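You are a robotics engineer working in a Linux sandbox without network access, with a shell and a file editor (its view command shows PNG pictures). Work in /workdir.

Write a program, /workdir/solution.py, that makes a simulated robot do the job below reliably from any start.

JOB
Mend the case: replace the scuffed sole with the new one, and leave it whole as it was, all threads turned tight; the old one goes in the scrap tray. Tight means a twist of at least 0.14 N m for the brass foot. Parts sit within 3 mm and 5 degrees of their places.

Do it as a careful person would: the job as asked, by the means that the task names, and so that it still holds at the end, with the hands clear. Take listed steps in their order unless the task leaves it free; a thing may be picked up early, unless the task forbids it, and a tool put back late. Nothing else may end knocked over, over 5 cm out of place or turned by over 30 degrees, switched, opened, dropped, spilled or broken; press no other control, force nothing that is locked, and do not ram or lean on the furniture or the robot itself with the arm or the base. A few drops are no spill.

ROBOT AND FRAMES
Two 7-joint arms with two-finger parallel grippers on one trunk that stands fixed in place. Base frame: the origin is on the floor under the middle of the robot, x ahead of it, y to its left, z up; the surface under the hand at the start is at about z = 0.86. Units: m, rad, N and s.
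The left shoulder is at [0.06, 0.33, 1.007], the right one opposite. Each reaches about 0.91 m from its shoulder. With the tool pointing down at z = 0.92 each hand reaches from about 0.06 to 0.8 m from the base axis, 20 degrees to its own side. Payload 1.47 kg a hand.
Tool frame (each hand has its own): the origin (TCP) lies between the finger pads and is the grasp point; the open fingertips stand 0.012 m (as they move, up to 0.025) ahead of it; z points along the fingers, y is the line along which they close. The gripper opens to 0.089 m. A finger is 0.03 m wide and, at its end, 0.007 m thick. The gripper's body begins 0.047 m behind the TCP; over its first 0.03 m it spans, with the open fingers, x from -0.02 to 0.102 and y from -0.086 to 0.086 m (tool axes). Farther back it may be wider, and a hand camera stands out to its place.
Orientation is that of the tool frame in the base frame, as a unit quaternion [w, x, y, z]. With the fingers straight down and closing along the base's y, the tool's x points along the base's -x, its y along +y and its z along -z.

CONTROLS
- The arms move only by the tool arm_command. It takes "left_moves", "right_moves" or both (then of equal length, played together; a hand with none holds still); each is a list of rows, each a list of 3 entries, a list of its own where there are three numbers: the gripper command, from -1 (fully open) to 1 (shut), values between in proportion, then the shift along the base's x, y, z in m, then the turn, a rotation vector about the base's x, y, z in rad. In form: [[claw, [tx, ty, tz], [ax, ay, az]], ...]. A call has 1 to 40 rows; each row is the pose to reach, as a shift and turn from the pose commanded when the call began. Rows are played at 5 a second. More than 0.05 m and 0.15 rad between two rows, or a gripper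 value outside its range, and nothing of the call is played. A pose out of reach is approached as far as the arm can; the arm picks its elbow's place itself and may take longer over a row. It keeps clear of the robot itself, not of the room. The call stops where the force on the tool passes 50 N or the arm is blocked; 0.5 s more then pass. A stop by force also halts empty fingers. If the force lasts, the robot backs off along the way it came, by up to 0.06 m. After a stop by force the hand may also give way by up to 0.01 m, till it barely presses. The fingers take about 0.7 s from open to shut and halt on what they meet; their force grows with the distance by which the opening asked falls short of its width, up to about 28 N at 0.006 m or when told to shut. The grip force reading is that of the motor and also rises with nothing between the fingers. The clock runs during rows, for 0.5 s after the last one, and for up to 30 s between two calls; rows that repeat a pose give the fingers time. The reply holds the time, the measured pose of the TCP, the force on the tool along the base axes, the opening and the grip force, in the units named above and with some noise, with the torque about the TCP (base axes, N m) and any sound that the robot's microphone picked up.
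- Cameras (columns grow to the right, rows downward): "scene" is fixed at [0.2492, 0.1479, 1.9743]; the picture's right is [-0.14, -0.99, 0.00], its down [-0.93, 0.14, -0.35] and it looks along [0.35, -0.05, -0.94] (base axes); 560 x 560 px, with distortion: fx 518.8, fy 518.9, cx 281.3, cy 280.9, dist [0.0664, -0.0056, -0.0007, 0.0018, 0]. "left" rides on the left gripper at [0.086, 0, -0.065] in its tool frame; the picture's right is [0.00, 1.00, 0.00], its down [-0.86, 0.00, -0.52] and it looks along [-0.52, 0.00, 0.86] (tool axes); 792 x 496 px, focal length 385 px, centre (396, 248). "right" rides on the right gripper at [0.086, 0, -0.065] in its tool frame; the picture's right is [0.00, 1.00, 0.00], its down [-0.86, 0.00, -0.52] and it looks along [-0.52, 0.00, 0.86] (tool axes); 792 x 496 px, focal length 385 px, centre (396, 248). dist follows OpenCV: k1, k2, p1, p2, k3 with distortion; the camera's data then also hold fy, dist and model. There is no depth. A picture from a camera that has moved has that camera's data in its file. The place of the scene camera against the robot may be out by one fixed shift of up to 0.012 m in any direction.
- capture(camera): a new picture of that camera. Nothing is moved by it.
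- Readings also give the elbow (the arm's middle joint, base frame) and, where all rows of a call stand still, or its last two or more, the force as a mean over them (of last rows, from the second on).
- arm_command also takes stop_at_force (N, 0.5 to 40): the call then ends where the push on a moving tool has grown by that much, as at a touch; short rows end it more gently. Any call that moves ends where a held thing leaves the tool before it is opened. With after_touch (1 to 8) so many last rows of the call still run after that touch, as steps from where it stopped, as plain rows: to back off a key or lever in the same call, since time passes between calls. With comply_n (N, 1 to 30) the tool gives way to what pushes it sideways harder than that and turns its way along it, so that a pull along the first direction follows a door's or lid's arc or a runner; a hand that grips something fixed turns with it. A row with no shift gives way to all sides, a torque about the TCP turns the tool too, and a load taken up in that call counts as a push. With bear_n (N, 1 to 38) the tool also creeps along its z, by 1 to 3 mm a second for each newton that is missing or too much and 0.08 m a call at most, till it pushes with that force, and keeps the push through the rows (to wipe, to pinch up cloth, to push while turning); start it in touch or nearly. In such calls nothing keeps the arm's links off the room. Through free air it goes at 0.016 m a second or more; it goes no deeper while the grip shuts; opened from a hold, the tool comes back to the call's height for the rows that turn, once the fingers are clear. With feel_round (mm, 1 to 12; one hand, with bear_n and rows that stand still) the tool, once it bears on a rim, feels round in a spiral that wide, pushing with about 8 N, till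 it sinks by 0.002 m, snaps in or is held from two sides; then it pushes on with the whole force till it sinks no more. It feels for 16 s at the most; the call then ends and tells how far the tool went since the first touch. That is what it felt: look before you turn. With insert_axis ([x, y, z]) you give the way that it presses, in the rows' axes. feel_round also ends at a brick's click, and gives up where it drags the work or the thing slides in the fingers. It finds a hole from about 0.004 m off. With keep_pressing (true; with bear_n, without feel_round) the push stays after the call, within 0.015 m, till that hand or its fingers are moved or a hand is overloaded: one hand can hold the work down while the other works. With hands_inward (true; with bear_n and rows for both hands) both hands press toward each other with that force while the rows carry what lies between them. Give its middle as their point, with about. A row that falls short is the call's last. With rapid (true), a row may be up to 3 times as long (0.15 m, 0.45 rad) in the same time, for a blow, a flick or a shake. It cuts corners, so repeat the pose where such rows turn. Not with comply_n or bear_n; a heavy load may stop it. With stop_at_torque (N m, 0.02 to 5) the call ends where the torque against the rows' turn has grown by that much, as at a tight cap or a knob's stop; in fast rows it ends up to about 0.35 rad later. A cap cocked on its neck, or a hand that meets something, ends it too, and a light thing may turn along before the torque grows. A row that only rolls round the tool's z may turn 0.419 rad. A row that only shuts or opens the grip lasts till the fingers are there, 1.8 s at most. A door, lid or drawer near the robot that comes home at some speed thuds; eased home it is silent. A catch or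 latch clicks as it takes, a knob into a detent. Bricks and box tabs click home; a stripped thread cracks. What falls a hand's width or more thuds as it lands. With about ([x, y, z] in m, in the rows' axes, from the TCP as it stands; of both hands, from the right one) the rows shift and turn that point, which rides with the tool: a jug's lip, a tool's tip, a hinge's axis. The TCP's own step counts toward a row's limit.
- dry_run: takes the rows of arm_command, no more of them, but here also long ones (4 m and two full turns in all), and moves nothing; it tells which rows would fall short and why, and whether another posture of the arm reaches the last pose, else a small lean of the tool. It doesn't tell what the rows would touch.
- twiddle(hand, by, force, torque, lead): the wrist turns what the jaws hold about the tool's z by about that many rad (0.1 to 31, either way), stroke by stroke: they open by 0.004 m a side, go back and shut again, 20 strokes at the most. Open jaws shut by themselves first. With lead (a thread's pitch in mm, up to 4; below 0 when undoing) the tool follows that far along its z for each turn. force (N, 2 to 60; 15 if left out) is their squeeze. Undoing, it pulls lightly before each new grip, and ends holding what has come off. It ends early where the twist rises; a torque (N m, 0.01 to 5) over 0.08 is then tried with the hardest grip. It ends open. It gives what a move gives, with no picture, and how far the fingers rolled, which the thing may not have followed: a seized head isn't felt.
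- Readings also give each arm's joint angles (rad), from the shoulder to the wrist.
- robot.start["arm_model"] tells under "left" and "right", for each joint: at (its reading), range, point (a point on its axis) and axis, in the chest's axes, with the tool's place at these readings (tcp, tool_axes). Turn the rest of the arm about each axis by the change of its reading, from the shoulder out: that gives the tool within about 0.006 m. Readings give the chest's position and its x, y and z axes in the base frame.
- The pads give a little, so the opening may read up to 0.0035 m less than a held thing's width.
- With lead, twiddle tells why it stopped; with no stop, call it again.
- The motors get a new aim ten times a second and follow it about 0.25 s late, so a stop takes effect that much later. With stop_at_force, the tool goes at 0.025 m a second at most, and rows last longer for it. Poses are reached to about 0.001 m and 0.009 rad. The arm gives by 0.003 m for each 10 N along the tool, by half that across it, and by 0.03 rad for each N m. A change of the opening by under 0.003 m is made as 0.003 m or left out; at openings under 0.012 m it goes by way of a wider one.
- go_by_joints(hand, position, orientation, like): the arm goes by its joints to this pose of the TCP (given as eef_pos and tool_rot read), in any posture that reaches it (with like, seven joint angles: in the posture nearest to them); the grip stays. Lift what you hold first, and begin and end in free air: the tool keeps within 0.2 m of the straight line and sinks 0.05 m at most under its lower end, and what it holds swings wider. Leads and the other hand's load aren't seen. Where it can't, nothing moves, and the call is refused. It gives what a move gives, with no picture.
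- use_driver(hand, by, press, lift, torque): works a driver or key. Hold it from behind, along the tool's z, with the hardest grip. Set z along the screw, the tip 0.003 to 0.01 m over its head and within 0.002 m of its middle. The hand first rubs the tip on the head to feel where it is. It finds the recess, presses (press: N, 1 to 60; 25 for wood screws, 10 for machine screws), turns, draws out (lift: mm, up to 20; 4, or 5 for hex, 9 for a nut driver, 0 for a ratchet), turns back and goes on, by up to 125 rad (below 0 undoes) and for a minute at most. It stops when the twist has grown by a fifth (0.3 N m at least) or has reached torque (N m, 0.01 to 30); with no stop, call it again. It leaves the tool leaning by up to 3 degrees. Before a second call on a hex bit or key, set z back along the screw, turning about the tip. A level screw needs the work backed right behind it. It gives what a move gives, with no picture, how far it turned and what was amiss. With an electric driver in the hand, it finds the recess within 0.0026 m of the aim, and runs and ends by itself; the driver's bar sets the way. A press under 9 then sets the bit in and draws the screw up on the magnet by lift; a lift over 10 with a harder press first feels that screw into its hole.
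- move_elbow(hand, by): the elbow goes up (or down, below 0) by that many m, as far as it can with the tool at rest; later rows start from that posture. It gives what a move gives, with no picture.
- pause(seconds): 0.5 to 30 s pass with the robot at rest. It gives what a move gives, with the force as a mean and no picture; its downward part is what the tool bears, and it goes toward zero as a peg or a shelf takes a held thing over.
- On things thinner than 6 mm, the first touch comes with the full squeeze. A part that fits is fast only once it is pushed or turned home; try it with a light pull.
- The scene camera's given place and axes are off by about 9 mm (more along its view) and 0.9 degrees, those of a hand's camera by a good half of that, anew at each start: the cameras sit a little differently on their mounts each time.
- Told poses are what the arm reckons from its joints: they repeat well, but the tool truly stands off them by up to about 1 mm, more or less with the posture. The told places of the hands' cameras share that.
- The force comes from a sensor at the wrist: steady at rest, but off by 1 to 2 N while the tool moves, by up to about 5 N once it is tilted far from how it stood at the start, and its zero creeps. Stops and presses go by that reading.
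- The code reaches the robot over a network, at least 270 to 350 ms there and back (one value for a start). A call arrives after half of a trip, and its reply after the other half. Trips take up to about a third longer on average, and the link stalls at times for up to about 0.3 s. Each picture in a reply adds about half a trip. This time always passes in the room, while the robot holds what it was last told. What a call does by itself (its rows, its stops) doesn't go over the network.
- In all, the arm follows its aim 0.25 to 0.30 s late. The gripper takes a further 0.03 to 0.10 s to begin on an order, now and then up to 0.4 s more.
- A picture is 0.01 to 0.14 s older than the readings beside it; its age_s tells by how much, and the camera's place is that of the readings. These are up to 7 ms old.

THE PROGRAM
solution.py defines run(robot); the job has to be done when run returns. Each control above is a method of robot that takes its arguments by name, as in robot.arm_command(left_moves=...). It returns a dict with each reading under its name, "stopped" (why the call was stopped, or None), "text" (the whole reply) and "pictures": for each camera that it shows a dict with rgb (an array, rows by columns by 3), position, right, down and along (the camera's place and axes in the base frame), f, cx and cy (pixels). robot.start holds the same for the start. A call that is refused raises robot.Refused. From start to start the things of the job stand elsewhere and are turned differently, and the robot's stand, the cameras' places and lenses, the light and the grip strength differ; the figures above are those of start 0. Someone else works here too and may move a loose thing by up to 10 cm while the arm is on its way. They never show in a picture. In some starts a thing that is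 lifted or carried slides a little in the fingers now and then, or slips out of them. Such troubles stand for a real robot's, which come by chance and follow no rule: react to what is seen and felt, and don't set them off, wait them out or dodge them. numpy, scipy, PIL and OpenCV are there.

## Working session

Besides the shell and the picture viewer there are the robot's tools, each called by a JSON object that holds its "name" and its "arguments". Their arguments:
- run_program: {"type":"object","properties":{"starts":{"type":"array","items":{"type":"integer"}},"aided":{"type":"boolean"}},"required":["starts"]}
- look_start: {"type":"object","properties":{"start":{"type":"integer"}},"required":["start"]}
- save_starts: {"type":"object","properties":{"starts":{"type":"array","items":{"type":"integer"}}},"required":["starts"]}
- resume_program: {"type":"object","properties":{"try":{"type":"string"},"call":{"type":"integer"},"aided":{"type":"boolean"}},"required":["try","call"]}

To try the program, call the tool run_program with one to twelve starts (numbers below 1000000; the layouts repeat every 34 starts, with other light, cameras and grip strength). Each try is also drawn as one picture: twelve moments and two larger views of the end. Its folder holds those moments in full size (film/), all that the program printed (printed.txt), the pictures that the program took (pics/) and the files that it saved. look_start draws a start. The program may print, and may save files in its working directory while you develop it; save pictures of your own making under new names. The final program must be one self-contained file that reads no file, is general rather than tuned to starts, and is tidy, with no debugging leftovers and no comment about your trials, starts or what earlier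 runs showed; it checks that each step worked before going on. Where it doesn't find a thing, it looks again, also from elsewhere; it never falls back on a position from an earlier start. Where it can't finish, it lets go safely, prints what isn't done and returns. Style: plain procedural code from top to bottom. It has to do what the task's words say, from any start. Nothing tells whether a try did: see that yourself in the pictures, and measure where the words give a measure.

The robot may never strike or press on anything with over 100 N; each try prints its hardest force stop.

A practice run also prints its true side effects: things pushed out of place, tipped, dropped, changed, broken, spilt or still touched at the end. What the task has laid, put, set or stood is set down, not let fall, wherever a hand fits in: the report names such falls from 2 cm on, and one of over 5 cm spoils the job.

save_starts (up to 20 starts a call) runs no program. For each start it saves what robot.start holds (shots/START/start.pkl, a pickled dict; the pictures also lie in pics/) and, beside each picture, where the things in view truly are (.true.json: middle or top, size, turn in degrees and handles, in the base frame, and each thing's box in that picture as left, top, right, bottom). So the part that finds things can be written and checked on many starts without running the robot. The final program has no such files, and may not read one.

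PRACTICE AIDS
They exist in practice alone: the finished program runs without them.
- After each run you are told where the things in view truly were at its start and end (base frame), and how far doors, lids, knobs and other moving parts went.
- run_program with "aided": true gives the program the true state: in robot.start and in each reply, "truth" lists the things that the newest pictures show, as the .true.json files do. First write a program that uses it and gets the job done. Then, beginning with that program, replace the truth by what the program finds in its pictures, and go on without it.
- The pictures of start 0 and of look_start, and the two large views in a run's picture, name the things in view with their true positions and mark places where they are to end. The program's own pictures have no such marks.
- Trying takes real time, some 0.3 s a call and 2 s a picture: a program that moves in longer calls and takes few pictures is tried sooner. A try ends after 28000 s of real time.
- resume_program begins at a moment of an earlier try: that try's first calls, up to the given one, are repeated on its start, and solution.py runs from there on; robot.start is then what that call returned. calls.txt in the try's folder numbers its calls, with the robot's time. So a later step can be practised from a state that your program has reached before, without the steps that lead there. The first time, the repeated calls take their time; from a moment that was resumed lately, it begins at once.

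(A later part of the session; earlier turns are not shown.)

View /workdir/pics/z.png

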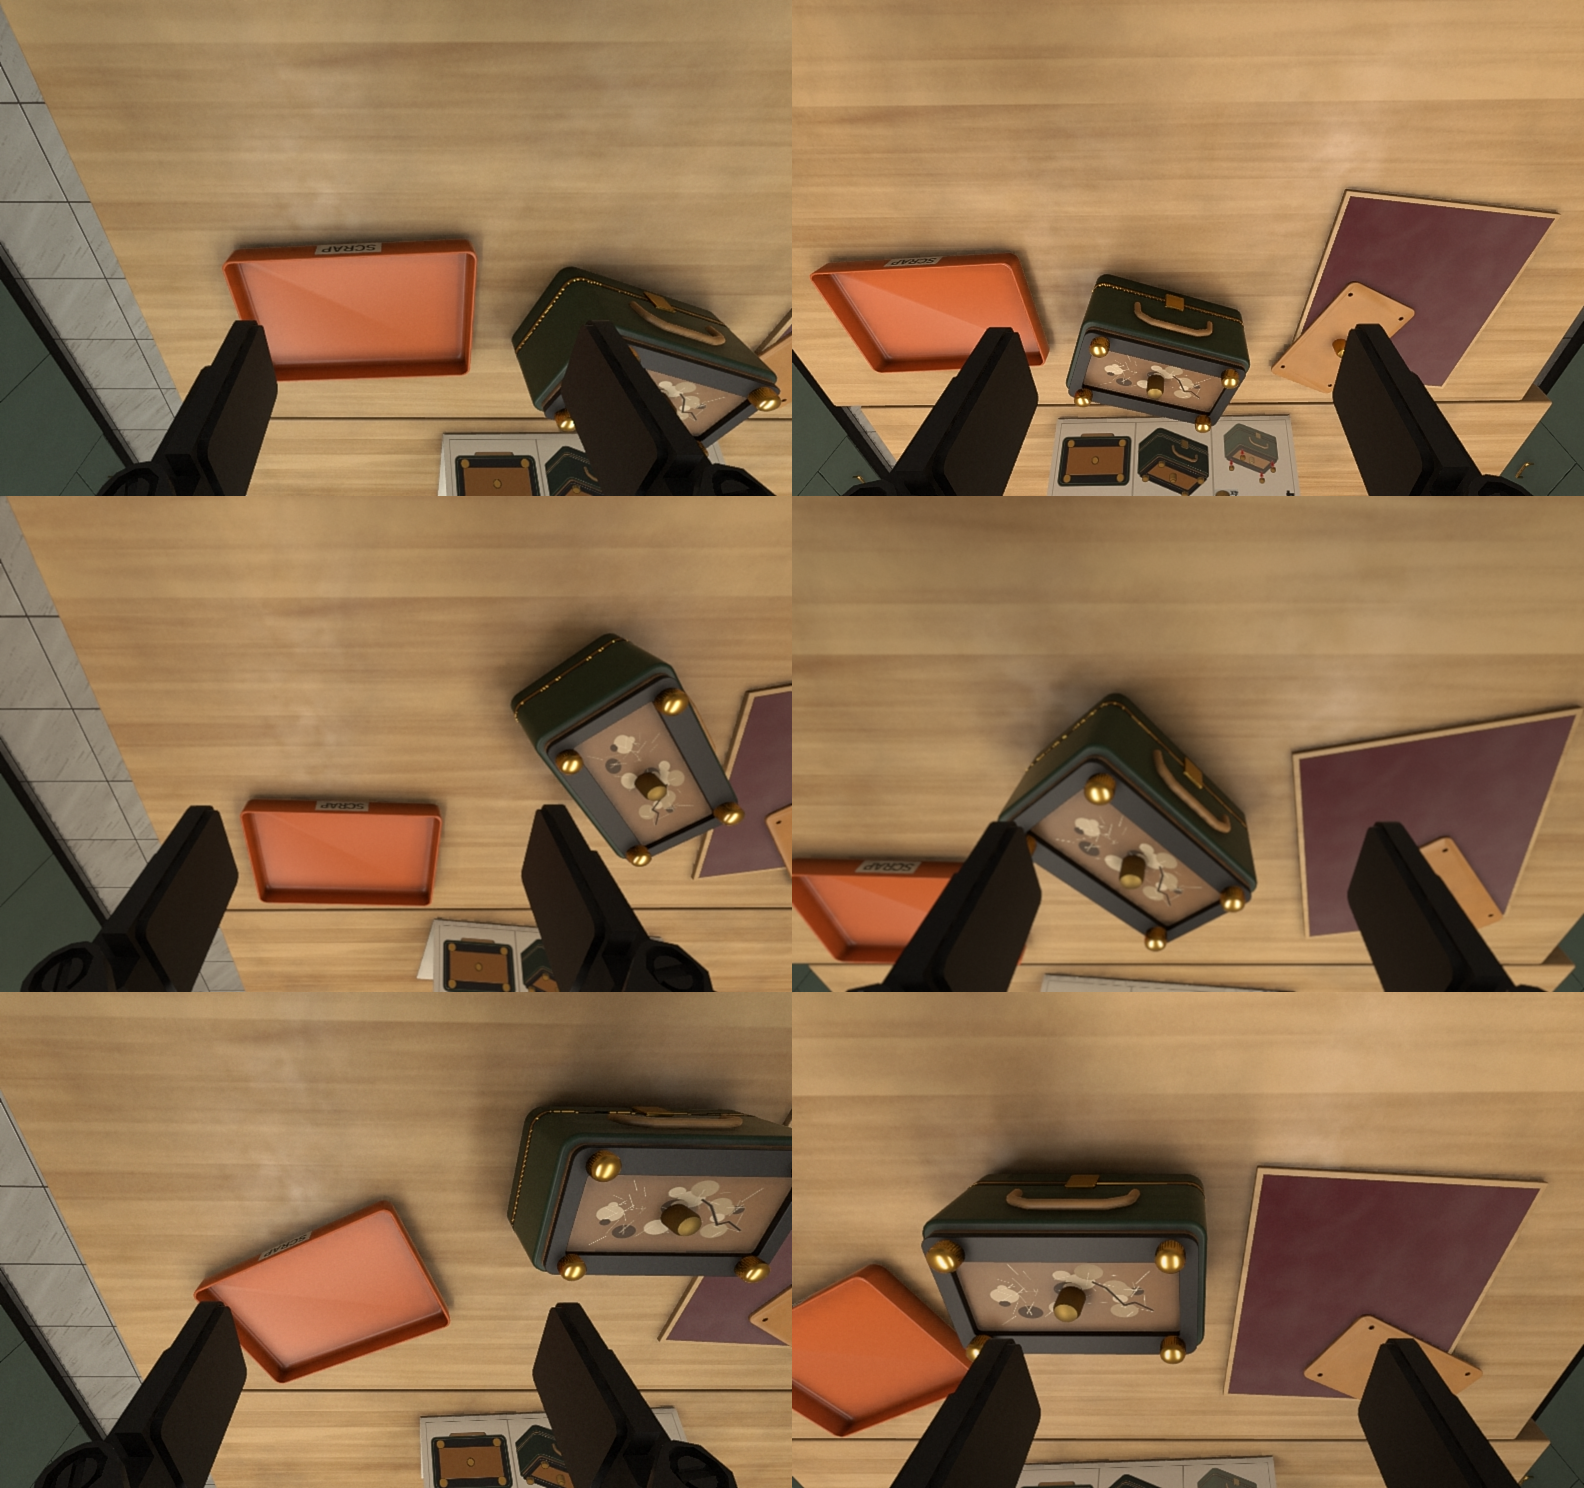

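```bash
cd /workdir; cat > base.py <<'E'
import numpy as np, pickle, json, os, time
from scipy.spatial.transform import Rotation as Rot
DOWN=np.array([[-1.,0,0],[0,1,0],[0,0,-1]])
S={}
def Rz(a): return Rot.from_rotvec([0,0,a]).as_matrix()
def pose(h):
    r=S['r']; q=r[h+'_tool_rot']
    return np.array(r[h+'_eef_pos']), Rot.from_quat([q[1],q[2],q[3],q[0]]).as_matrix()
def call(name,show=False,**k):
    r=getattr(S['robot'],name)(**k)
    S['n']=S.get('n',0)+1
    if 'left_eef_pos' in r: S['r']=r
    if 'truth' in r: S['truth']=r['truth']
    if show: print('---',S['n'],name,{a:b for a,b in k.items() if 'moves' not in a},'\n',r['text'], list(r.get('pictures',{})))
    return r
def brief(h,tag=''):
    r=S['r']; p,R=pose(h)
    print('%s #%d t=%.1f p=%s yaw=%.1f tilt=%.2f F=%s T=%s gap=%.4f gf=%.1f j7=%.2f stop=%s'%(tag,S.get('n',0),r['clock'],p,np.degrees(np.arctan2(-R[1,0],-R[0,0])),np.degrees(np.arccos(min(1,-R[2,2]))),r[h+'_ft_force'],r[h+'_torque'],r[h+'_finger_gap'],r[h+'_grasp_force'],r[h+'_joint angles'][6],r['stopped']))
def claw(gap): return float(np.clip(1-2*gap/0.089,-1,1))
def goto(h,p,R=None,g=None,step=0.04,astep=0.14,hold=0,show=False,**k):
    p0,R0=pose(h)
    if R is None: R=R0
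    if g is not None: S['g'+h]=g
    g=S.get('g'+h,-1)
    d=np.array(p)-p0; w=Rot.from_matrix(R@R0.T).as_rotvec()
    n=max(1,int(np.ceil(max(np.linalg.norm(d)/step,np.linalg.norm(w)/astep))))
    rows=[[g,(d*i/n).tolist(),(w*i/n).tolist()] for i in range(1,n+1)]
    rows+=[rows[-1]]*hold
    return call('arm_command',show,**{h+'_moves':rows},**k)
def things(name):
    t=S['truth']
    return [x for x in t if x['name']==name]
def init(robot):
    S.clear(); S['robot']=robot; S['r']=robot.start; S['truth']=robot.start.get('truth')
E
cat > e1.py <<'E'
def run(robot):
    init(robot)
    print(os.getcwd(), os.listdir('.'), os.path.exists('/workdir/base.py'))
    print(robot.start['truth'])
    c=np.array([0.549,0.033,0.988])
    goto('right',[0.3,-0.35,1.2],show=True)
    goto('left',c+[-0.03,0,0.12],DOWN,show=True); brief('left')
    r=call('capture',True,camera='left'); print(r.keys()); print(r['truth'])
    goto('left',c+[0.0,0,0.06],DOWN); brief('left')
    call('capture',camera='left')
    f=np.array([0.522,0.124,0.988])
    goto('left',f+[0,0,0.05],DOWN); brief('left')
    call('capture',camera='left')
    for gap in [0.06,0.04,0.03,0.022,0.01,0.0,0.036]:
        goto('left',f+[0,0,0.05],DOWN,g=claw(gap),hold=3); brief('left',str(gap))
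        call('capture',camera='left')
    goto('left',f+[0,0,0.011],DOWN,step=0.01,stop_at_force=5,show=True)
    call('capture',camera='left')
    goto('left',f+[0,0,0.011],DOWN,g=1,hold=3,show=True)
    call('capture',camera='left')
    r=call('twiddle',True,hand='left',by=-20,force=30,torque=0.5,lead=-1.0)
    r=call('capture',camera='left'); print(r['truth'])
    call('capture',camera='scene')
E
cat base.py e1.py > solution.py
```

```text
(no output)
```

{"name": "run_program", "arguments": {"starts": [0], "aided": true}}

```text
start 0: the program ran to its end; ended at 95 s after 28 calls; force stops 0; side effects: none; picture: runs/004_start0/film.png
truly, at the start (base frame, m): green vanity case middle [0.544, 0.034, 0.92], turned -104.0 degrees; new sole middle [0.565, 0.451, 0.882], turned -112.0 degrees; guard rim middle [0.549, 0.033, 0.968], turned -104.0 degrees; brass foot middle [0.522, 0.124, 0.98], turned -104.0 degrees; brass foot middle [0.483, -0.035, 0.98], turned -104.0 degrees; brass foot middle [0.615, 0.101, 0.98], turned -104.0 degrees; brass foot middle [0.575, -0.058, 0.98], turned -104.0 degrees; scuffed sole middle [0.549, 0.033, 0.974], turned -104.0 degrees; scrap tray top [0.605, -0.282, 0.863], turned -102.0 degrees; repair board middle [0.529, 0.373, 0.864], turned -81.0 degrees
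truly, at the end (base frame, m): green vanity case middle [0.545, 0.035, 0.92], turned -104.0 degrees; new sole middle [0.565, 0.451, 0.882], turned -112.0 degrees; guard rim middle [0.549, 0.033, 0.968], turned -104.0 degrees; brass foot middle [0.523, 0.125, 0.983], turned -156.0 degrees; brass foot middle [0.483, -0.034, 0.98], turned -104.0 degrees; brass foot middle [0.615, 0.101, 0.98], turned -104.0 degrees; brass foot middle [0.575, -0.058, 0.98], turned -104.0 degrees; scuffed sole middle [0.549, 0.033, 0.974], turned -104.0 degrees; scrap tray top [0.605, -0.282, 0.863], turned -102.0 degrees; repair board middle [0.529, 0.373, 0.864], turned -81.0 degrees; scrap tray middle [0.605, -0.282, 0.875], turned -102.0 degrees; repair leaflet middle [0.967, 0.143, 0.993], turned -84.0 degrees
: 94.2
left_eef_pos: [0.5234, 0.1244, 1.0016]
left_tool_rot: [-0.006, 0.423, 0.906, 0.0]
left_ft_force: [0.1, -0.2, 0.3]
left_mean force: [0.14, -0.07, 0.15]
left_torque: [0.03, 0.01, 0.0]
left_finger_gap: 0.0324
left_grasp_force: 0.2
left_joint angles: [0.445, 0.113, -0.028, 1.801, 0.003, 1.237, 2.684]
left_elbow: [0.138, 0.295, 1.2922]
right_eef_pos: [0.3003, -0.3493, 1.1999]
right_tool_rot: [0.0, 0.0, 1.0, 0.0]
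right_ft_force: [-0.4, -0.1, -0.1]
right_mean force: [-0.24, -0.22, -0.13]
right_torque: [0.0, -0.06, 0.0]
right_finger_gap: 0.0888
right_grasp_force: 0.2
right_joint angles: [0.934, -0.826, -0.44, 1.902, -0.351, 1.99, -2.665]
right_elbow: [-0.0312, -0.4911, 1.2409]
chest position: [0.0002, -0.0001, 1.0068]
chest axes: [[1.0, 0.0, 0.0], [0.0, 1.0, 0.0], [0.0, 0.0, 1.0]]
fingers rolled: -17.977
strokes: 6 []
[{'name': 'green vanity case', 'centre': [0.545, 0.035, 0.92], 'size': [0.22, 0.144, 0.12], 'yaw': -104.0, 'tilt': 0, 'foot_top_z': [0.86, 0.98]}, {'name': 'new sole', 'centre': [0.565, 0.451, 0.882], 'size': [0.206, 0.121, 0.028], 'yaw': -112.0, 'tilt': 0, 'foot_top_z': [0.868, 0.896]}, {'name': 'guard rim', 'centre': [0.549, 0.033, 0.968], 'size': [0.206, 0.121, 0.007], 'yaw': -104.0, 'tilt': 0, 'foot_top_z': [0.965, 0.972]}, {'name': 'brass foot', 'centre': [0.523, 0.125, 0.983], 'size': [0.022, 0.022, 0.016], 'yaw': -156.0, 'tilt': 0, 'foot_top_z': [0.975, 0.991]}, {'name': 'brass foot', 'centre': [0.483, -0.034, 0.98], 'size': [0.022, 0.022, 0.016], 'yaw': -104.0, 'tilt': 0, 'foot_top_z': [0.972, 0.988]}, {'name': 'brass foot', 'centre': [0.615, 0.101, 0.98], 'size': [0.022, 0.022, 0.016], 'yaw': -104.0, 'tilt': 0, 'foot_top_z': [0.972, 0.988]}, {'name': 'brass foot', 'centre': [0.575, -0.058, 0.98], 'size': [0.022, 0.022, 0.016], 'yaw': -104.0, 'tilt': 0, 'foot_top_z': [0.972, 0.988]}, {'name': 'scuffed sole', 'centre': [0.549, 0.033, 0.974], 'size': [0.206, 0.121, 0.028], 'yaw': -104.0, 'tilt': 0, 'foot_top_z': [0.96, 0.988]}, {'name': 'scrap tray', 'top': [0.605, -0.282, 0.863], 'size': [0.26, 0.18], 'yaw': -102.0}, {'name': 'repair board', 'centre': [0.529, 0.373, 0.864], 'size': [0.28, 0.33, 0.008], 'yaw': -81.0, 'tilt': 0, 'foot_top_z': [0.86, 0.868]}, {'name':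 'scrap tray', 'centre': [0.605, -0.282, 0.875], 'size': [0.27, 0.19, 0.03], 'yaw': -102.0, 'tilt': 0, 'foot_top_z': [0.86, 0.89]}, {'name': 'repair leaflet', 'centre': [0.967, 0.143, 0.993], 'size': [0.42, 0.193, 0.265], 'yaw': -84.0, 'tilt': 0, 'foot_top_z': [0.86, 1.125]}]
```

```bash
cd /workdir; ls runs/004_start0 runs/004_start0/pics; cat runs/004_start0/calls.txt; grep -v -E "^(right_|chest|left_elbow|\[\{)" runs/004_start0/printed.txt | cut -c1-400
```

```text
runs/004_start0:
calls.txt
film
film.png
pics
printed.txt
solution.py

runs/004_start0/pics:
000_left.json
000_left.png
000_right.json
000_right.png
000_scene.json
000_scene.png
003_left.json
003_left.png
006_left.json
006_left.png
008_left.json
008_left.png
010_left.json
010_left.png
013_left.json
013_left.png
015_left.json
015_left.png
017_left.json
017_left.png
020_left.json
020_left.png
022_left.json
022_left.png
024_left.json
024_left.png
027_left.json
027_left.png
029_left.json
029_left.png
032_left.json
032_left.png
033_scene.json
033_scene.png
1 2.7 s arm_command
2 4.5 s arm_command
3 4.8 s capture
4 6.2 s arm_command
5 6.5 s capture
6 8.1 s arm_command
7 8.4 s capture
8 10.2 s arm_command
9 10.6 s capture
10 12.3 s arm_command
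11 12.7 s capture
12 14.5 s arm_command
13 14.8 s capture
14 16.6 s arm_command
15 16.9 s capture
16 18.7 s arm_command
17 19.0 s capture
18 20.8 s arm_command
19 21.1 s capture
20 22.9 s arm_command
21 23.2 s capture
22 25.8 s arm_command
23 26.1 s capture
24 27.9 s arm_command
25 28.2 s capture
26 94.2 s twiddle
27 94.5 s capture
28 95.0 s capture
/workdir/runs/004_start0 ['.link', 'solution.py', 'printed.txt', 'pics'] True
--- 1 arm_command {} 
 clock: 2.7
left_eef_pos: [0.3767, 0.1067, 1.1533]
left_tool_rot: [0.0, 0.0, 1.0, 0.0]
left_ft_force: [-0.1, 0.0, -0.3]
left_torque: [0.0, -0.01, 0.0]
left_finger_gap: 0.0888
left_grasp_force: 0.0
left_joint angles: [0.733, -0.265, -0.098, 1.778, -0.026, 1.628, -2.503]
right joints allow a turn about the tool's z of: [6.283, -1.571]
--- 2 arm_command {} 
 clock: 4.5
left_eef_pos: [0.5193, 0.0331, 1.1084]
left_tool_rot: [-0.001, 0.0, 1.0, 0.001]
left_ft_force: [0.1, 0.0, 0.3]
left_torque: [0.0, 0.02, 0.0]
left_finger_gap: 0.0888
left_grasp_force: 0.1
left_joint angles: [0.675, 0.276, -0.127, 1.288, 0.035, 1.581, -2.59]
left joints allow a turn about the tool's z of: [0.524, -5.76]
 #2 t=4.5 p=[0.5193 0.0331 1.1084] yaw=0.0 tilt=0.16 F=[0.1, 0.0, 0.3] T=[0.0, 0.02, 0.0] gap=0.0888 gf=0.1 j7=-2.59 stop=None
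--- 3 capture {'camera': 'left'} 
 taken ['left']
dict_keys(['stopped', 'text', 'taken', 'truth', 'pictures'])
 #4 t=6.2 p=[0.5484 0.0335 1.0482] yaw=-0.0 tilt=0.11 F=[0.0, -0.3, 0.6] T=[0.05, 0.02, -0.01] gap=0.0888 gf=0.1 j7=-2.62 stop=None
 #6 t=8.1 p=[0.522  0.123  1.0377] yaw=0.0 tilt=0.26 F=[-0.1, 0.4, 0.3] T=[-0.04, -0.01, 0.0] gap=0.0888 gf=0.1 j7=-2.73 stop=None
0.06 #8 t=10.2 p=[0.5225 0.1245 1.0375] yaw=0.0 tilt=0.16 F=[0.0, -0.2, -0.1] T=[0.02, -0.01, 0.0] gap=0.0600 gf=0.1 j7=-2.73 stop=None
0.04 #10 t=12.3 p=[0.5222 0.1243 1.0381] yaw=-0.0 tilt=0.46 F=[-0.3, -0.1, 0.0] T=[0.02, -0.04, 0.0] gap=0.0400 gf=0.1 j7=-2.74 stop=None
0.03 #12 t=14.5 p=[0.5213 0.1236 1.0386] yaw=0.0 tilt=0.26 F=[-0.1, 0.0, 0.1] T=[0.0, -0.02, 0.01] gap=0.0300 gf=0.2 j7=-2.73 stop=None
0.022 #14 t=16.6 p=[0.5224 0.124  1.0371] yaw=-0.0 tilt=0.51 F=[-0.2, 0.1, 0.0] T=[-0.01, -0.04, 0.0] gap=0.0220 gf=0.0 j7=-2.73 stop=None
0.01 #16 t=18.7 p=[0.5225 0.1241 1.0383] yaw=0.0 tilt=0.26 F=[0.0, -0.2, 0.1] T=[0.01, 0.01, 0.0] gap=0.0100 gf=0.0 j7=-2.73 stop=None
0.0 #18 t=20.8 p=[0.5215 0.1242 1.0382] yaw=-0.0 tilt=0.34 F=[-0.1, -0.1, 0.0] T=[0.0, -0.02, 0.0] gap=0.0000 gf=22.9 j7=-2.73 stop=None
0.036 #20 t=22.9 p=[0.5215 0.1242 1.0382] yaw=-0.0 tilt=0.34 F=[0.0, -0.1, 0.0] T=[0.0, 0.01, 0.0] gap=0.0360 gf=0.1 j7=-2.73 stop=None
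--- 22 arm_command {'stop_at_force': 5} 
 clock: 25.8
left_eef_pos: [0.5225, 0.1235, 0.9987]
left_tool_rot: [0.001, 0.0, 1.0, -0.001]
left_ft_force: [-0.1, -0.1, 0.0]
left_torque: [0.01, -0.02, 0.0]
left_finger_gap: 0.036
left_grasp_force: 0.1
left_joint angles: [0.562, 0.101, -0.148, 1.829, 0.017, 1.21, -2.733]
left joints allow a turn about the tool's z of: [0.349, -5.76]
--- 24 arm_command {} 
 clock: 27.9
left_eef_pos: [0.5224, 0.1237, 0.9987]
left_tool_rot: [0.002, 0.0, 1.0, -0.001]
left_ft_force: [-0.8, 0.6, 0.2]
left_mean force: [-0.36, 0.55, 0.2]
left_torque: [0.13, -0.09, -0.04]
left_finger_gap: 0.0212
left_grasp_force: 28.7
left_joint angles: [0.562, 0.101, -0.148, 1.831, 0.016, 1.208, -2.733]
left joints allow a turn about the tool's z of: [0.349, -5.76]
--- 26 twiddle {'hand': 'left', 'by': -20, 'force': 30, 'torque': 0.5, 'lead': -1.0} 
 clock: 94.2
left_eef_pos: [0.5234, 0.1244, 1.0016]
left_tool_rot: [-0.006, 0.423, 0.906, 0.0]
left_ft_force: [0.1, -0.2, 0.3]
left_mean force: [0.14, -0.07, 0.15]
left_torque: [0.03, 0.01, 0.0]
left_finger_gap: 0.0324
left_grasp_force: 0.2
left_joint angles: [0.445, 0.113, -0.028, 1.801, 0.003, 1.237, 2.684]
fingers rolled: -17.977
strokes: 6 []
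```

```bash
cd /workdir; python3 -c "
import cv2,numpy as np
f=lambda n:cv2.imread('runs/004_start0/pics/%03d_left.png'%n)
cv2.imwrite('pics/z.png',np.vstack([np.hstack([f(3),f(6)]),np.hstack([f(8),f(17)]),np.hstack([f(27),f(32)])]))
"
```

```text
(no output)
```

View /workdir/pics/z.png

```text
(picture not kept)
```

```bash
cd /workdir; python3 - <<'E'
s=open('base.py').read()
s=s.replace("""'\\n',r['text'], list(r.get('pictures',{})))""","""'|'.join(l for l in r['text'].split('\\n') if not any(l.startswith(x) for x in ('left_','right_','chest','clock'))))""")
s+='''
def tr(*names):
    for n in names:
        print('   ',n,[(x.get('centre'),x['yaw'],x.get('tilt')) for x in things(n)])
'''
open('base.py','w').write(s)
E
cat > e1.py <<'E'
def run(robot):
    init(robot)
    for i in range(3):
        r=call('twiddle',True,hand='left',by=-20,force=30,lead=-1.0); brief('left')
        print({k:v for k,v in r.items() if not k.startswith(('left_','right_','chest','text','truth','pictures'))})
        call('capture',camera='left'); tr('brass foot','green vanity case')
        if r['left_finger_gap']<0.025: break
    S['gleft']=1
    p,R=pose('left')
    goto('left',p+[0,0,0.03],step=0.005,stop_at_force=8,show=True); brief('left')
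    call('capture',camera='left'); tr('brass foot')
    goto('left',p+[-0.0,0.03,0.05]); brief('left')
    call('capture',camera='left'); tr('brass foot')
E
cat base.py e1.py > solution.py
```

```text
(no output)
```

{"name": "resume_program", "arguments": {"try": "004_start0", "call": 26, "aided": true}}

```text
start 0: the program ran to its end; ended at 116 s after 6 calls; force stops 0; side effects: vanity foot is still touched; picture: runs/005_start0/film.png
truly, at the start (base frame, m): green vanity case middle [0.544, 0.034, 0.92], turned -104.0 degrees; new sole middle [0.565, 0.451, 0.882], turned -112.0 degrees; guard rim middle [0.549, 0.033, 0.968], turned -104.0 degrees; brass foot middle [0.522, 0.124, 0.98], turned -104.0 degrees; brass foot middle [0.483, -0.035, 0.98], turned -104.0 degrees; brass foot middle [0.615, 0.101, 0.98], turned -104.0 degrees; brass foot middle [0.575, -0.058, 0.98], turned -104.0 degrees; scuffed sole middle [0.549, 0.033, 0.974], turned -104.0 degrees; scrap tray top [0.605, -0.282, 0.863], turned -102.0 degrees; repair board middle [0.529, 0.373, 0.864], turned -81.0 degrees
truly, at the end (base frame, m): green vanity case middle [0.545, 0.035, 0.92], turned -104.0 degrees; new sole middle [0.565, 0.451, 0.882], turned -112.0 degrees; guard rim middle [0.549, 0.034, 0.968], turned -104.0 degrees; brass foot middle [0.523, 0.154, 1.038], turned 24.0 degrees; brass foot middle [0.483, -0.034, 0.98], turned -104.0 degrees; brass foot middle [0.615, 0.101, 0.98], turned -104.0 degrees; brass foot middle [0.575, -0.058, 0.98], turned -104.0 degrees; scuffed sole middle [0.549, 0.034, 0.974], turned -104.0 degrees; scrap tray top [0.605, -0.282, 0.863], turned -102.0 degrees; repair board middle [0.529, 0.373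, 0.864], turned -81.0 degrees; repair leaflet middle [0.967, 0.143, 0.993], turned -84.0 degrees
--- 1 twiddle {'hand': 'left', 'by': -20, 'force': 30, 'lead': -1.0} fingers rolled: -3.142|strokes: 2|stopped: it has come off its thread and is still held
 #1 t=111.4 p=[0.5232 0.1244 1.0072] yaw=-50.2 tilt=0.92 F=[0.1, 0.1, -0.5] T=[-0.03, 0.0, 0.0] gap=0.0212 gf=27.7 j7=2.68 stop=it has come off its thread and is still held
{'stopped': 'it has come off its thread and is still held', 'clock': 111.4, 'fingers rolled': -3.142, 'strokes': 2}
    brass foot [([0.523, 0.124, 0.988], 24.0, 1), ([0.483, -0.034, 0.98], -104.0, 0), ([0.615, 0.101, 0.98], -104.0, 0), ([0.575, -0.058, 0.98], -104.0, 0)]
    green vanity case [([0.545, 0.035, 0.92], -104.0, 0)]
--- 3 arm_command {'stop_at_force': 8} left joints allow a turn about the tool's z of: [5.76, -0.349]
 #3 t=114.2 p=[0.5236 0.124  1.0377] yaw=-50.2 tilt=0.81 F=[0.3, -0.3, -0.5] T=[0.03, 0.04, -0.01] gap=0.0212 gf=27.0 j7=2.68 stop=None
    brass foot [([0.523, 0.124, 1.018], 24.0, 1), ([0.483, -0.034, 0.98], -104.0, 0), ([0.615, 0.101, 0.98], -104.0, 0), ([0.575, -0.058, 0.98], -104.0, 0)]
 #5 t=115.9 p=[0.5233 0.1548 1.0567] yaw=-50.2 tilt=0.92 F=[0.2, 0.0, -0.5] T=[-0.01, 0.03, 0.0] gap=0.0212 gf=28.1 j7=2.63 stop=None
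    brass foot [([0.523, 0.154, 1.038], 24.0, 1), ([0.483, -0.034, 0.98], -104.0, 0), ([0.615, 0.101, 0.98], -104.0, 0), ([0.575, -0.058, 0.98], -104.0, 0)]
```

```bash
cd /workdir; ls runs/005_start0/pics; cat runs/005_start0/calls.txt | tail -7; python3 -c "
import cv2,numpy as np,glob
fs=sorted(glob.glob('runs/005_start0/pics/*_left.png'))[-2:]
cv2.imwrite('pics/z.png',np.hstack([cv2.imread(f) for f in fs]))
"
```

```text
035_left.json
035_left.png
037_left.json
037_left.png
039_left.json
039_left.png
26 94.2 s twiddle
27 111.4 s twiddle
28 111.8 s capture
29 114.2 s arm_command
30 114.5 s capture
31 115.9 s arm_command
32 116.2 s capture
```

View /workdir/pics/z.png

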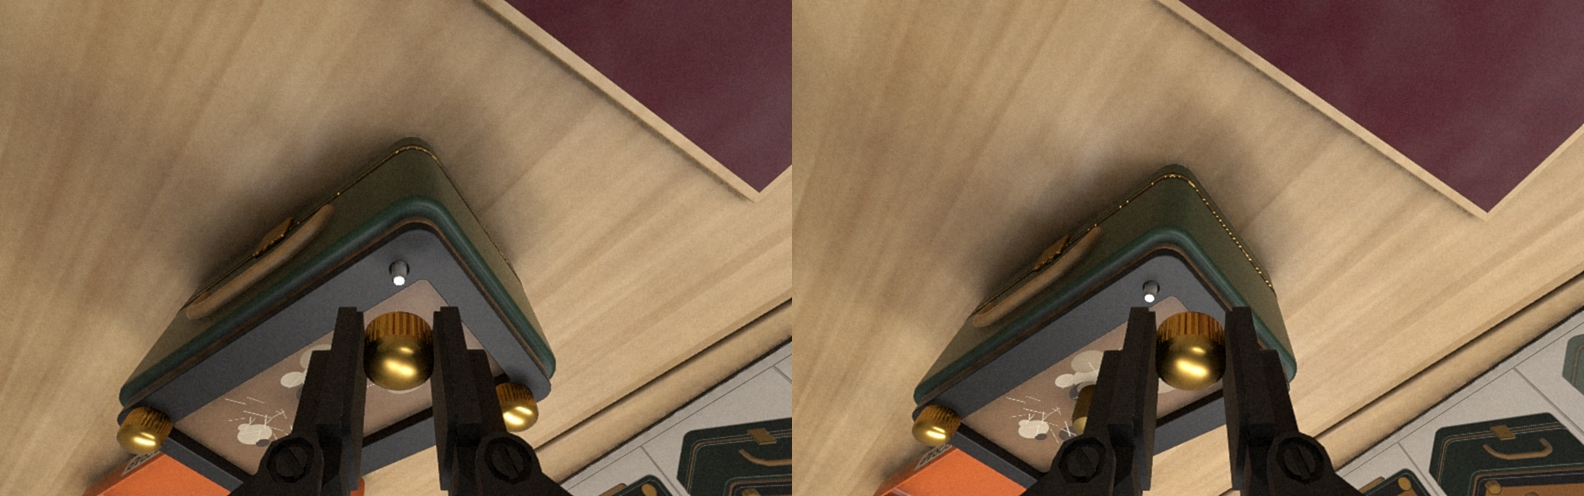

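```bash
cd /workdir; python3 -c "
import json,numpy as np
A=[];B=[]
for s in range(34):
    t=json.load(open(f'shots/{s}/pics/000_left.true.json'))['things']
    F=np.array([x['centre'][:2] for x in t if x['name']=='brass foot'])
    if len(F)==4:
        A+= [np.linalg.norm(F[0]-F[1]),np.linalg.norm(F[2]-F[3])]; B+=[np.linalg.norm(F[0]-F[2]),np.linalg.norm(F[1]-F[3])]
print(np.mean(A),np.mean(B),np.std(A),len(A))
"
cat > e1.py <<'E'
def run(robot):
    init(robot); t0=time.time()
    S['gleft']=1
    p,R=pose('left')
    a=np.arctan2(-R[1,0],-R[0,0]); R=Rz(a)@DOWN
    f=np.array([0.5226+0.001,0.1243,1.0])
    goto('left',f+[0,0,0.02],R); brief('left')
    goto('left',f+[0,0,0.012],R,hold=2); brief('left')
    goto('left',f+[0,0,-0.005],R,step=0.001,stop_at_force=3,show=True); brief('left'); tr('brass foot')
    call('pause',seconds=0.5); brief('left')
    r=call('twiddle',True,hand='left',by=6,force=30,torque=0.2,lead=1.0); brief('left'); tr('brass foot','green vanity case')
    call('capture',camera='left'); tr('brass foot','green vanity case')
    for i in range(3):
        r=call('twiddle',True,hand='left',by=25,force=30,torque=0.2,lead=1.0); brief('left')
        call('capture',camera='left'); tr('brass foot','green vanity case')
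        if r['stopped']: break
    print('real',time.time()-t0)
    p,R=pose('left')
    goto('left',p+[0,0,0.04],g=claw(0.04)); brief('left')
    c=np.array(things('guard rim')[0]['centre'])
    goto('left',[c[0],c[1],1.04],DOWN); brief('left')
    goto('left',[c[0],c[1],0.994],DOWN,step=0.01,hold=2); brief('left')
    goto('left',[c[0],c[1],0.994],DOWN,g=1,hold=3); brief('left')
    for i in range(1,6):
        goto('left',[c[0]-0.004*i,c[1],0.994],DOWN,step=0.002,hold=2); brief('left','slide')
    call('capture',camera='left'); tr('green vanity case')
    for i in range(1,6):
        goto('left',[c[0]-0.02,c[1],0.994+0.002*i],DOWN,step=0.002,hold=2); brief('left','lift')
    call('capture',camera='left'); tr('green vanity case')
    print('real',time.time()-t0)
E
cat base.py e1.py > solution.py
```

```text
0.1639945840024787 0.09495853079296053 0.0003795588396789297 68
```

{"name": "resume_program", "arguments": {"try": "005_start0", "call": 32, "aided": true}}

```text
start 0: the program ran to its end; ended at 255 s after 26 calls; force stops 0; side effects: vanity sole worn is still touched; picture: runs/006_start0/film.png
truly, at the start (base frame, m): green vanity case middle [0.544, 0.034, 0.92], turned -104.0 degrees; new sole middle [0.565, 0.451, 0.882], turned -112.0 degrees; guard rim middle [0.549, 0.033, 0.968], turned -104.0 degrees; brass foot middle [0.522, 0.124, 0.98], turned -104.0 degrees; brass foot middle [0.483, -0.035, 0.98], turned -104.0 degrees; brass foot middle [0.615, 0.101, 0.98], turned -104.0 degrees; brass foot middle [0.575, -0.058, 0.98], turned -104.0 degrees; scuffed sole middle [0.549, 0.033, 0.974], turned -104.0 degrees; scrap tray top [0.605, -0.282, 0.863], turned -102.0 degrees; repair board middle [0.529, 0.373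, 0.864], turned -81.0 degrees
truly, at the end (base frame, m): green vanity case middle [0.526, 0.034, 0.929], turned -104.0 degrees; new sole middle [0.565, 0.451, 0.882], turned -112.0 degrees; guard rim middle [0.531, 0.033, 0.978], turned -104.0 degrees; brass foot middle [0.504, 0.124, 0.99], turned 66.0 degrees; brass foot middle [0.465, -0.035, 0.989], turned -104.0 degrees; brass foot middle [0.596, 0.101, 0.99], turned -104.0 degrees; brass foot middle [0.557, -0.058, 0.989], turned -104.0 degrees; scuffed sole middle [0.531, 0.033, 0.983], turned -104.0 degrees; scrap tray top [0.605, -0.282, 0.863], turned -102.0 degrees; scrap tray middle [0.605, -0.282, 0.875], turned -102.0 degrees; repair board middle [0.529, 0.373, 0.864], turned -81.0 degrees; repair leaflet middle [0.967, 0.143, 0.993], turned -84.0 degrees
d for
 #9 t=225.4 p=[0.5234 0.1241 1.001 ] yaw=169.4 tilt=0.47 F=[0.3, -0.1, 0.0] T=[0.0, 0.03, 0.0] gap=0.0324 gf=0.1 j7=0.26 stop=the twist at the wrist rose to the torque asked for
    brass foot [([0.524, 0.124, 0.98], 65.0, 0), ([0.483, -0.035, 0.98], -104.0, 0), ([0.616, 0.101, 0.98], -104.0, 0), ([0.576, -0.058, 0.98], -104.0, 0)]
    green vanity case [([0.545, 0.034, 0.92], -104.0, 0)]
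real 171.46653008460999
 #11 t=227.1 p=[0.5239 0.1242 1.0406] yaw=169.6 tilt=0.47 F=[0.2, -0.2, -0.3] T=[0.0, 0.02, -0.01] gap=0.0396 gf=0.0 j7=0.25 stop=None
 #12 t=232.4 p=[0.5499 0.0327 1.0405] yaw=-0.6 tilt=0.16 F=[0.1, 0.0, -0.1] T=[-0.01, 0.0, 0.0] gap=0.0396 gf=0.1 j7=-2.50 stop=None
 #13 t=234.6 p=[0.5496 0.0333 0.9934] yaw=0.1 tilt=0.16 F=[-0.2, -0.2, 0.0] T=[0.03, -0.04, 0.01] gap=0.0396 gf=0.0 j7=-2.48 stop=None
 #14 t=236.2 p=[0.5497 0.0332 0.9942] yaw=0.1 tilt=0.16 F=[0.4, -0.6, 0.2] T=[-0.17, 0.02, 0.07] gap=0.0220 gf=27.6 j7=-2.48 stop=None
slide #15 t=238.0 p=[0.5481 0.0339 0.9938] yaw=0.1 tilt=0.16 F=[3.4, -0.3, 0.3] T=[0.07, -0.16, 0.04] gap=0.0220 gf=28.2 j7=-2.48 stop=None
slide #16 t=240.1 p=[0.5425 0.0334 0.9941] yaw=0.2 tilt=0.11 F=[4.3, 1.0, 0.0] T=[0.12, -0.07, 0.01] gap=0.0220 gf=27.5 j7=-2.48 stop=None
slide #17 t=241.9 p=[0.5373 0.0328 0.9942] yaw=0.2 tilt=0.11 F=[3.5, 1.6, 0.0] T=[0.07, -0.12, -0.03] gap=0.0220 gf=28.2 j7=-2.48 stop=None
slide #18 t=243.6 p=[0.5337 0.0324 0.9942] yaw=-0.2 tilt=0.11 F=[3.5, 0.1, 0.2] T=[0.06, -0.09, 0.06] gap=0.0220 gf=27.6 j7=-2.48 stop=None
slide #19 t=245.2 p=[0.5304 0.0325 0.9942] yaw=-0.3 tilt=0.11 F=[3.7, -0.5, 0.2] T=[0.14, -0.1, 0.07] gap=0.0220 gf=28.0 j7=-2.48 stop=None
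    green vanity case [([0.526, 0.034, 0.92], -104.0, 0)]
lift #21 t=247.1 p=[0.5288 0.0332 0.9943] yaw=0.1 tilt=0.26 F=[2.2, 0.0, -1.5] T=[0.02, -0.02, -0.19] gap=0.0220 gf=27.8 j7=-2.47 stop=None
lift #22 t=248.8 p=[0.5295 0.0331 0.9947] yaw=0.2 tilt=0.41 F=[0.2, 0.1, -11.2] T=[0.01, 0.04, 0.01] gap=0.0220 gf=27.7 j7=-2.48 stop=None
lift #23 t=250.8 p=[0.5303 0.033  1.0041] yaw=-0.5 tilt=0.16 F=[0.2, 0.2, -12.4] T=[-0.05, 0.03, 0.0] gap=0.0220 gf=27.9 j7=-2.48 stop=None
lift #24 t=253.2 p=[0.5295 0.0325 1.0031] yaw=0.1 tilt=0.36 F=[0.4, -0.1, -12.6] T=[0.0, 0.06, -0.01] gap=0.0220 gf=28.1 j7=-2.47 stop=None
lift #25 t=254.6 p=[0.5306 0.0329 1.0037] yaw=0.1 tilt=0.41 F=[-0.1, 0.2, -12.5] T=[-0.05, -0.02, 0.0] gap=0.0220 gf=28.1 j7=-2.47 stop=None
    green vanity case [([0.526, 0.034, 0.929], -104.0, 0)]
real 238.91039204597473
```

```bash
cd /workdir; cat runs/006_start0/printed.txt | cut -c1-260
```

```text
 #1 t=117.6 p=[0.5231 0.1246 1.0201] yaw=-50.1 tilt=0.26 F=[0.0, 0.0, -0.3] T=[-0.01, 0.01, 0.0] gap=0.0212 gf=27.7 j7=2.69 stop=None
 #2 t=119.0 p=[0.5236 0.1242 1.0116] yaw=-50.1 tilt=0.57 F=[0.4, -0.1, -0.4] T=[0.01, 0.05, 0.0] gap=0.0212 gf=28.0 j7=2.68 stop=None
--- 3 arm_command {'stop_at_force': 3} left joints allow a turn about the tool's z of: [5.76, -0.349]|stopped in row 9 (left hand): the force on the tool changed by as much as was asked; the commanded pose now lies on the row's line, as far along as the tool g
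 #3 t=121.7 p=[0.5233 0.1247 1.006 ] yaw=-50.1 tilt=0.11 F=[0.0, -0.1, -0.2] T=[0.01, 0.0, 0.01] gap=0.0212 gf=28.1 j7=2.68 stop=stopped in row 9 (left hand): the force on the tool changed by as much as was asked; the commanded pose now lies on the row's line,
    brass foot [([0.524, 0.125, 0.987], 24.0, 0), ([0.483, -0.034, 0.98], -104.0, 0), ([0.616, 0.101, 0.98], -104.0, 0), ([0.575, -0.058, 0.98], -104.0, 0)]
 #4 t=123.0 p=[0.5234 0.1244 1.0063] yaw=-50.1 tilt=0.11 F=[0.1, -0.1, -0.3] T=[0.01, 0.01, 0.0] gap=0.0212 gf=27.8 j7=2.69 stop=None
--- 5 twiddle {'hand': 'left', 'by': 6, 'force': 30, 'torque': 0.2, 'lead': 1.0} fingers rolled: 6.004|strokes: 3
 #5 t=142.0 p=[0.5243 0.124  1.0045] yaw=145.8 tilt=0.00 F=[0.3, 0.0, 0.0] T=[-0.02, 0.04, 0.0] gap=0.0324 gf=0.0 j7=-0.17 stop=None
    brass foot [([0.524, 0.125, 0.983], 40.0, 0), ([0.483, -0.034, 0.98], -104.0, 0), ([0.616, 0.101, 0.98], -104.0, 0), ([0.575, -0.058, 0.98], -104.0, 0)]
    green vanity case [([0.545, 0.034, 0.92], -104.0, 0)]
    brass foot [([0.524, 0.125, 0.983], 40.0, 0), ([0.483, -0.034, 0.98], -104.0, 0), ([0.616, 0.101, 0.98], -104.0, 0), ([0.575, -0.058, 0.98], -104.0, 0)]
    green vanity case [([0.545, 0.034, 0.92], -104.0, 0)]
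--- 7 twiddle {'hand': 'left', 'by': 25, 'force': 30, 'torque': 0.2, 'lead': 1.0} fingers rolled: 18.151|strokes: 7
 #7 t=204.4 p=[0.5236 0.1241 1.001 ] yaw=5.0 tilt=0.70 F=[0.2, -0.1, 0.1] T=[0.0, 0.02, -0.01] gap=0.0324 gf=0.0 j7=-2.60 stop=None
    brass foot [([0.524, 0.124, 0.98], 80.0, 0), ([0.483, -0.035, 0.98], -104.0, 0), ([0.616, 0.101, 0.98], -104.0, 0), ([0.575, -0.058, 0.98], -104.0, 0)]
    green vanity case [([0.545, 0.034, 0.92], -104.0, 0)]
--- 9 twiddle {'hand': 'left', 'by': 25, 'force': 30, 'torque': 0.2, 'lead': 1.0} fingers rolled: 0.175|strokes: 2|stopped: the twist at the wrist rose to the torque asked for
 #9 t=225.4 p=[0.5234 0.1241 1.001 ] yaw=169.4 tilt=0.47 F=[0.3, -0.1, 0.0] T=[0.0, 0.03, 0.0] gap=0.0324 gf=0.1 j7=0.26 stop=the twist at the wrist rose to the torque asked for
    brass foot [([0.524, 0.124, 0.98], 65.0, 0), ([0.483, -0.035, 0.98], -104.0, 0), ([0.616, 0.101, 0.98], -104.0, 0), ([0.576, -0.058, 0.98], -104.0, 0)]
    green vanity case [([0.545, 0.034, 0.92], -104.0, 0)]
real 171.46653008460999
 #11 t=227.1 p=[0.5239 0.1242 1.0406] yaw=169.6 tilt=0.47 F=[0.2, -0.2, -0.3] T=[0.0, 0.02, -0.01] gap=0.0396 gf=0.0 j7=0.25 stop=None
 #12 t=232.4 p=[0.5499 0.0327 1.0405] yaw=-0.6 tilt=0.16 F=[0.1, 0.0, -0.1] T=[-0.01, 0.0, 0.0] gap=0.0396 gf=0.1 j7=-2.50 stop=None
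 #13 t=234.6 p=[0.5496 0.0333 0.9934] yaw=0.1 tilt=0.16 F=[-0.2, -0.2, 0.0] T=[0.03, -0.04, 0.01] gap=0.0396 gf=0.0 j7=-2.48 stop=None
 #14 t=236.2 p=[0.5497 0.0332 0.9942] yaw=0.1 tilt=0.16 F=[0.4, -0.6, 0.2] T=[-0.17, 0.02, 0.07] gap=0.0220 gf=27.6 j7=-2.48 stop=None
slide #15 t=238.0 p=[0.5481 0.0339 0.9938] yaw=0.1 tilt=0.16 F=[3.4, -0.3, 0.3] T=[0.07, -0.16, 0.04] gap=0.0220 gf=28.2 j7=-2.48 stop=None
slide #16 t=240.1 p=[0.5425 0.0334 0.9941] yaw=0.2 tilt=0.11 F=[4.3, 1.0, 0.0] T=[0.12, -0.07, 0.01] gap=0.0220 gf=27.5 j7=-2.48 stop=None
slide #17 t=241.9 p=[0.5373 0.0328 0.9942] yaw=0.2 tilt=0.11 F=[3.5, 1.6, 0.0] T=[0.07, -0.12, -0.03] gap=0.0220 gf=28.2 j7=-2.48 stop=None
slide #18 t=243.6 p=[0.5337 0.0324 0.9942] yaw=-0.2 tilt=0.11 F=[3.5, 0.1, 0.2] T=[0.06, -0.09, 0.06] gap=0.0220 gf=27.6 j7=-2.48 stop=None
slide #19 t=245.2 p=[0.5304 0.0325 0.9942] yaw=-0.3 tilt=0.11 F=[3.7, -0.5, 0.2] T=[0.14, -0.1, 0.07] gap=0.0220 gf=28.0 j7=-2.48 stop=None
    green vanity case [([0.526, 0.034, 0.92], -104.0, 0)]
lift #21 t=247.1 p=[0.5288 0.0332 0.9943] yaw=0.1 tilt=0.26 F=[2.2, 0.0, -1.5] T=[0.02, -0.02, -0.19] gap=0.0220 gf=27.8 j7=-2.47 stop=None
lift #22 t=248.8 p=[0.5295 0.0331 0.9947] yaw=0.2 tilt=0.41 F=[0.2, 0.1, -11.2] T=[0.01, 0.04, 0.01] gap=0.0220 gf=27.7 j7=-2.48 stop=None
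lift #23 t=250.8 p=[0.5303 0.033  1.0041] yaw=-0.5 tilt=0.16 F=[0.2, 0.2, -12.4] T=[-0.05, 0.03, 0.0] gap=0.0220 gf=27.9 j7=-2.48 stop=None
lift #24 t=253.2 p=[0.5295 0.0325 1.0031] yaw=0.1 tilt=0.36 F=[0.4, -0.1, -12.6] T=[0.0, 0.06, -0.01] gap=0.0220 gf=28.1 j7=-2.47 stop=None
lift #25 t=254.6 p=[0.5306 0.0329 1.0037] yaw=0.1 tilt=0.41 F=[-0.1, 0.2, -12.5] T=[-0.05, -0.02, 0.0] gap=0.0220 gf=28.1 j7=-2.47 stop=None
    green vanity case [([0.526, 0.034, 0.929], -104.0, 0)]
real 238.91039204597473
```

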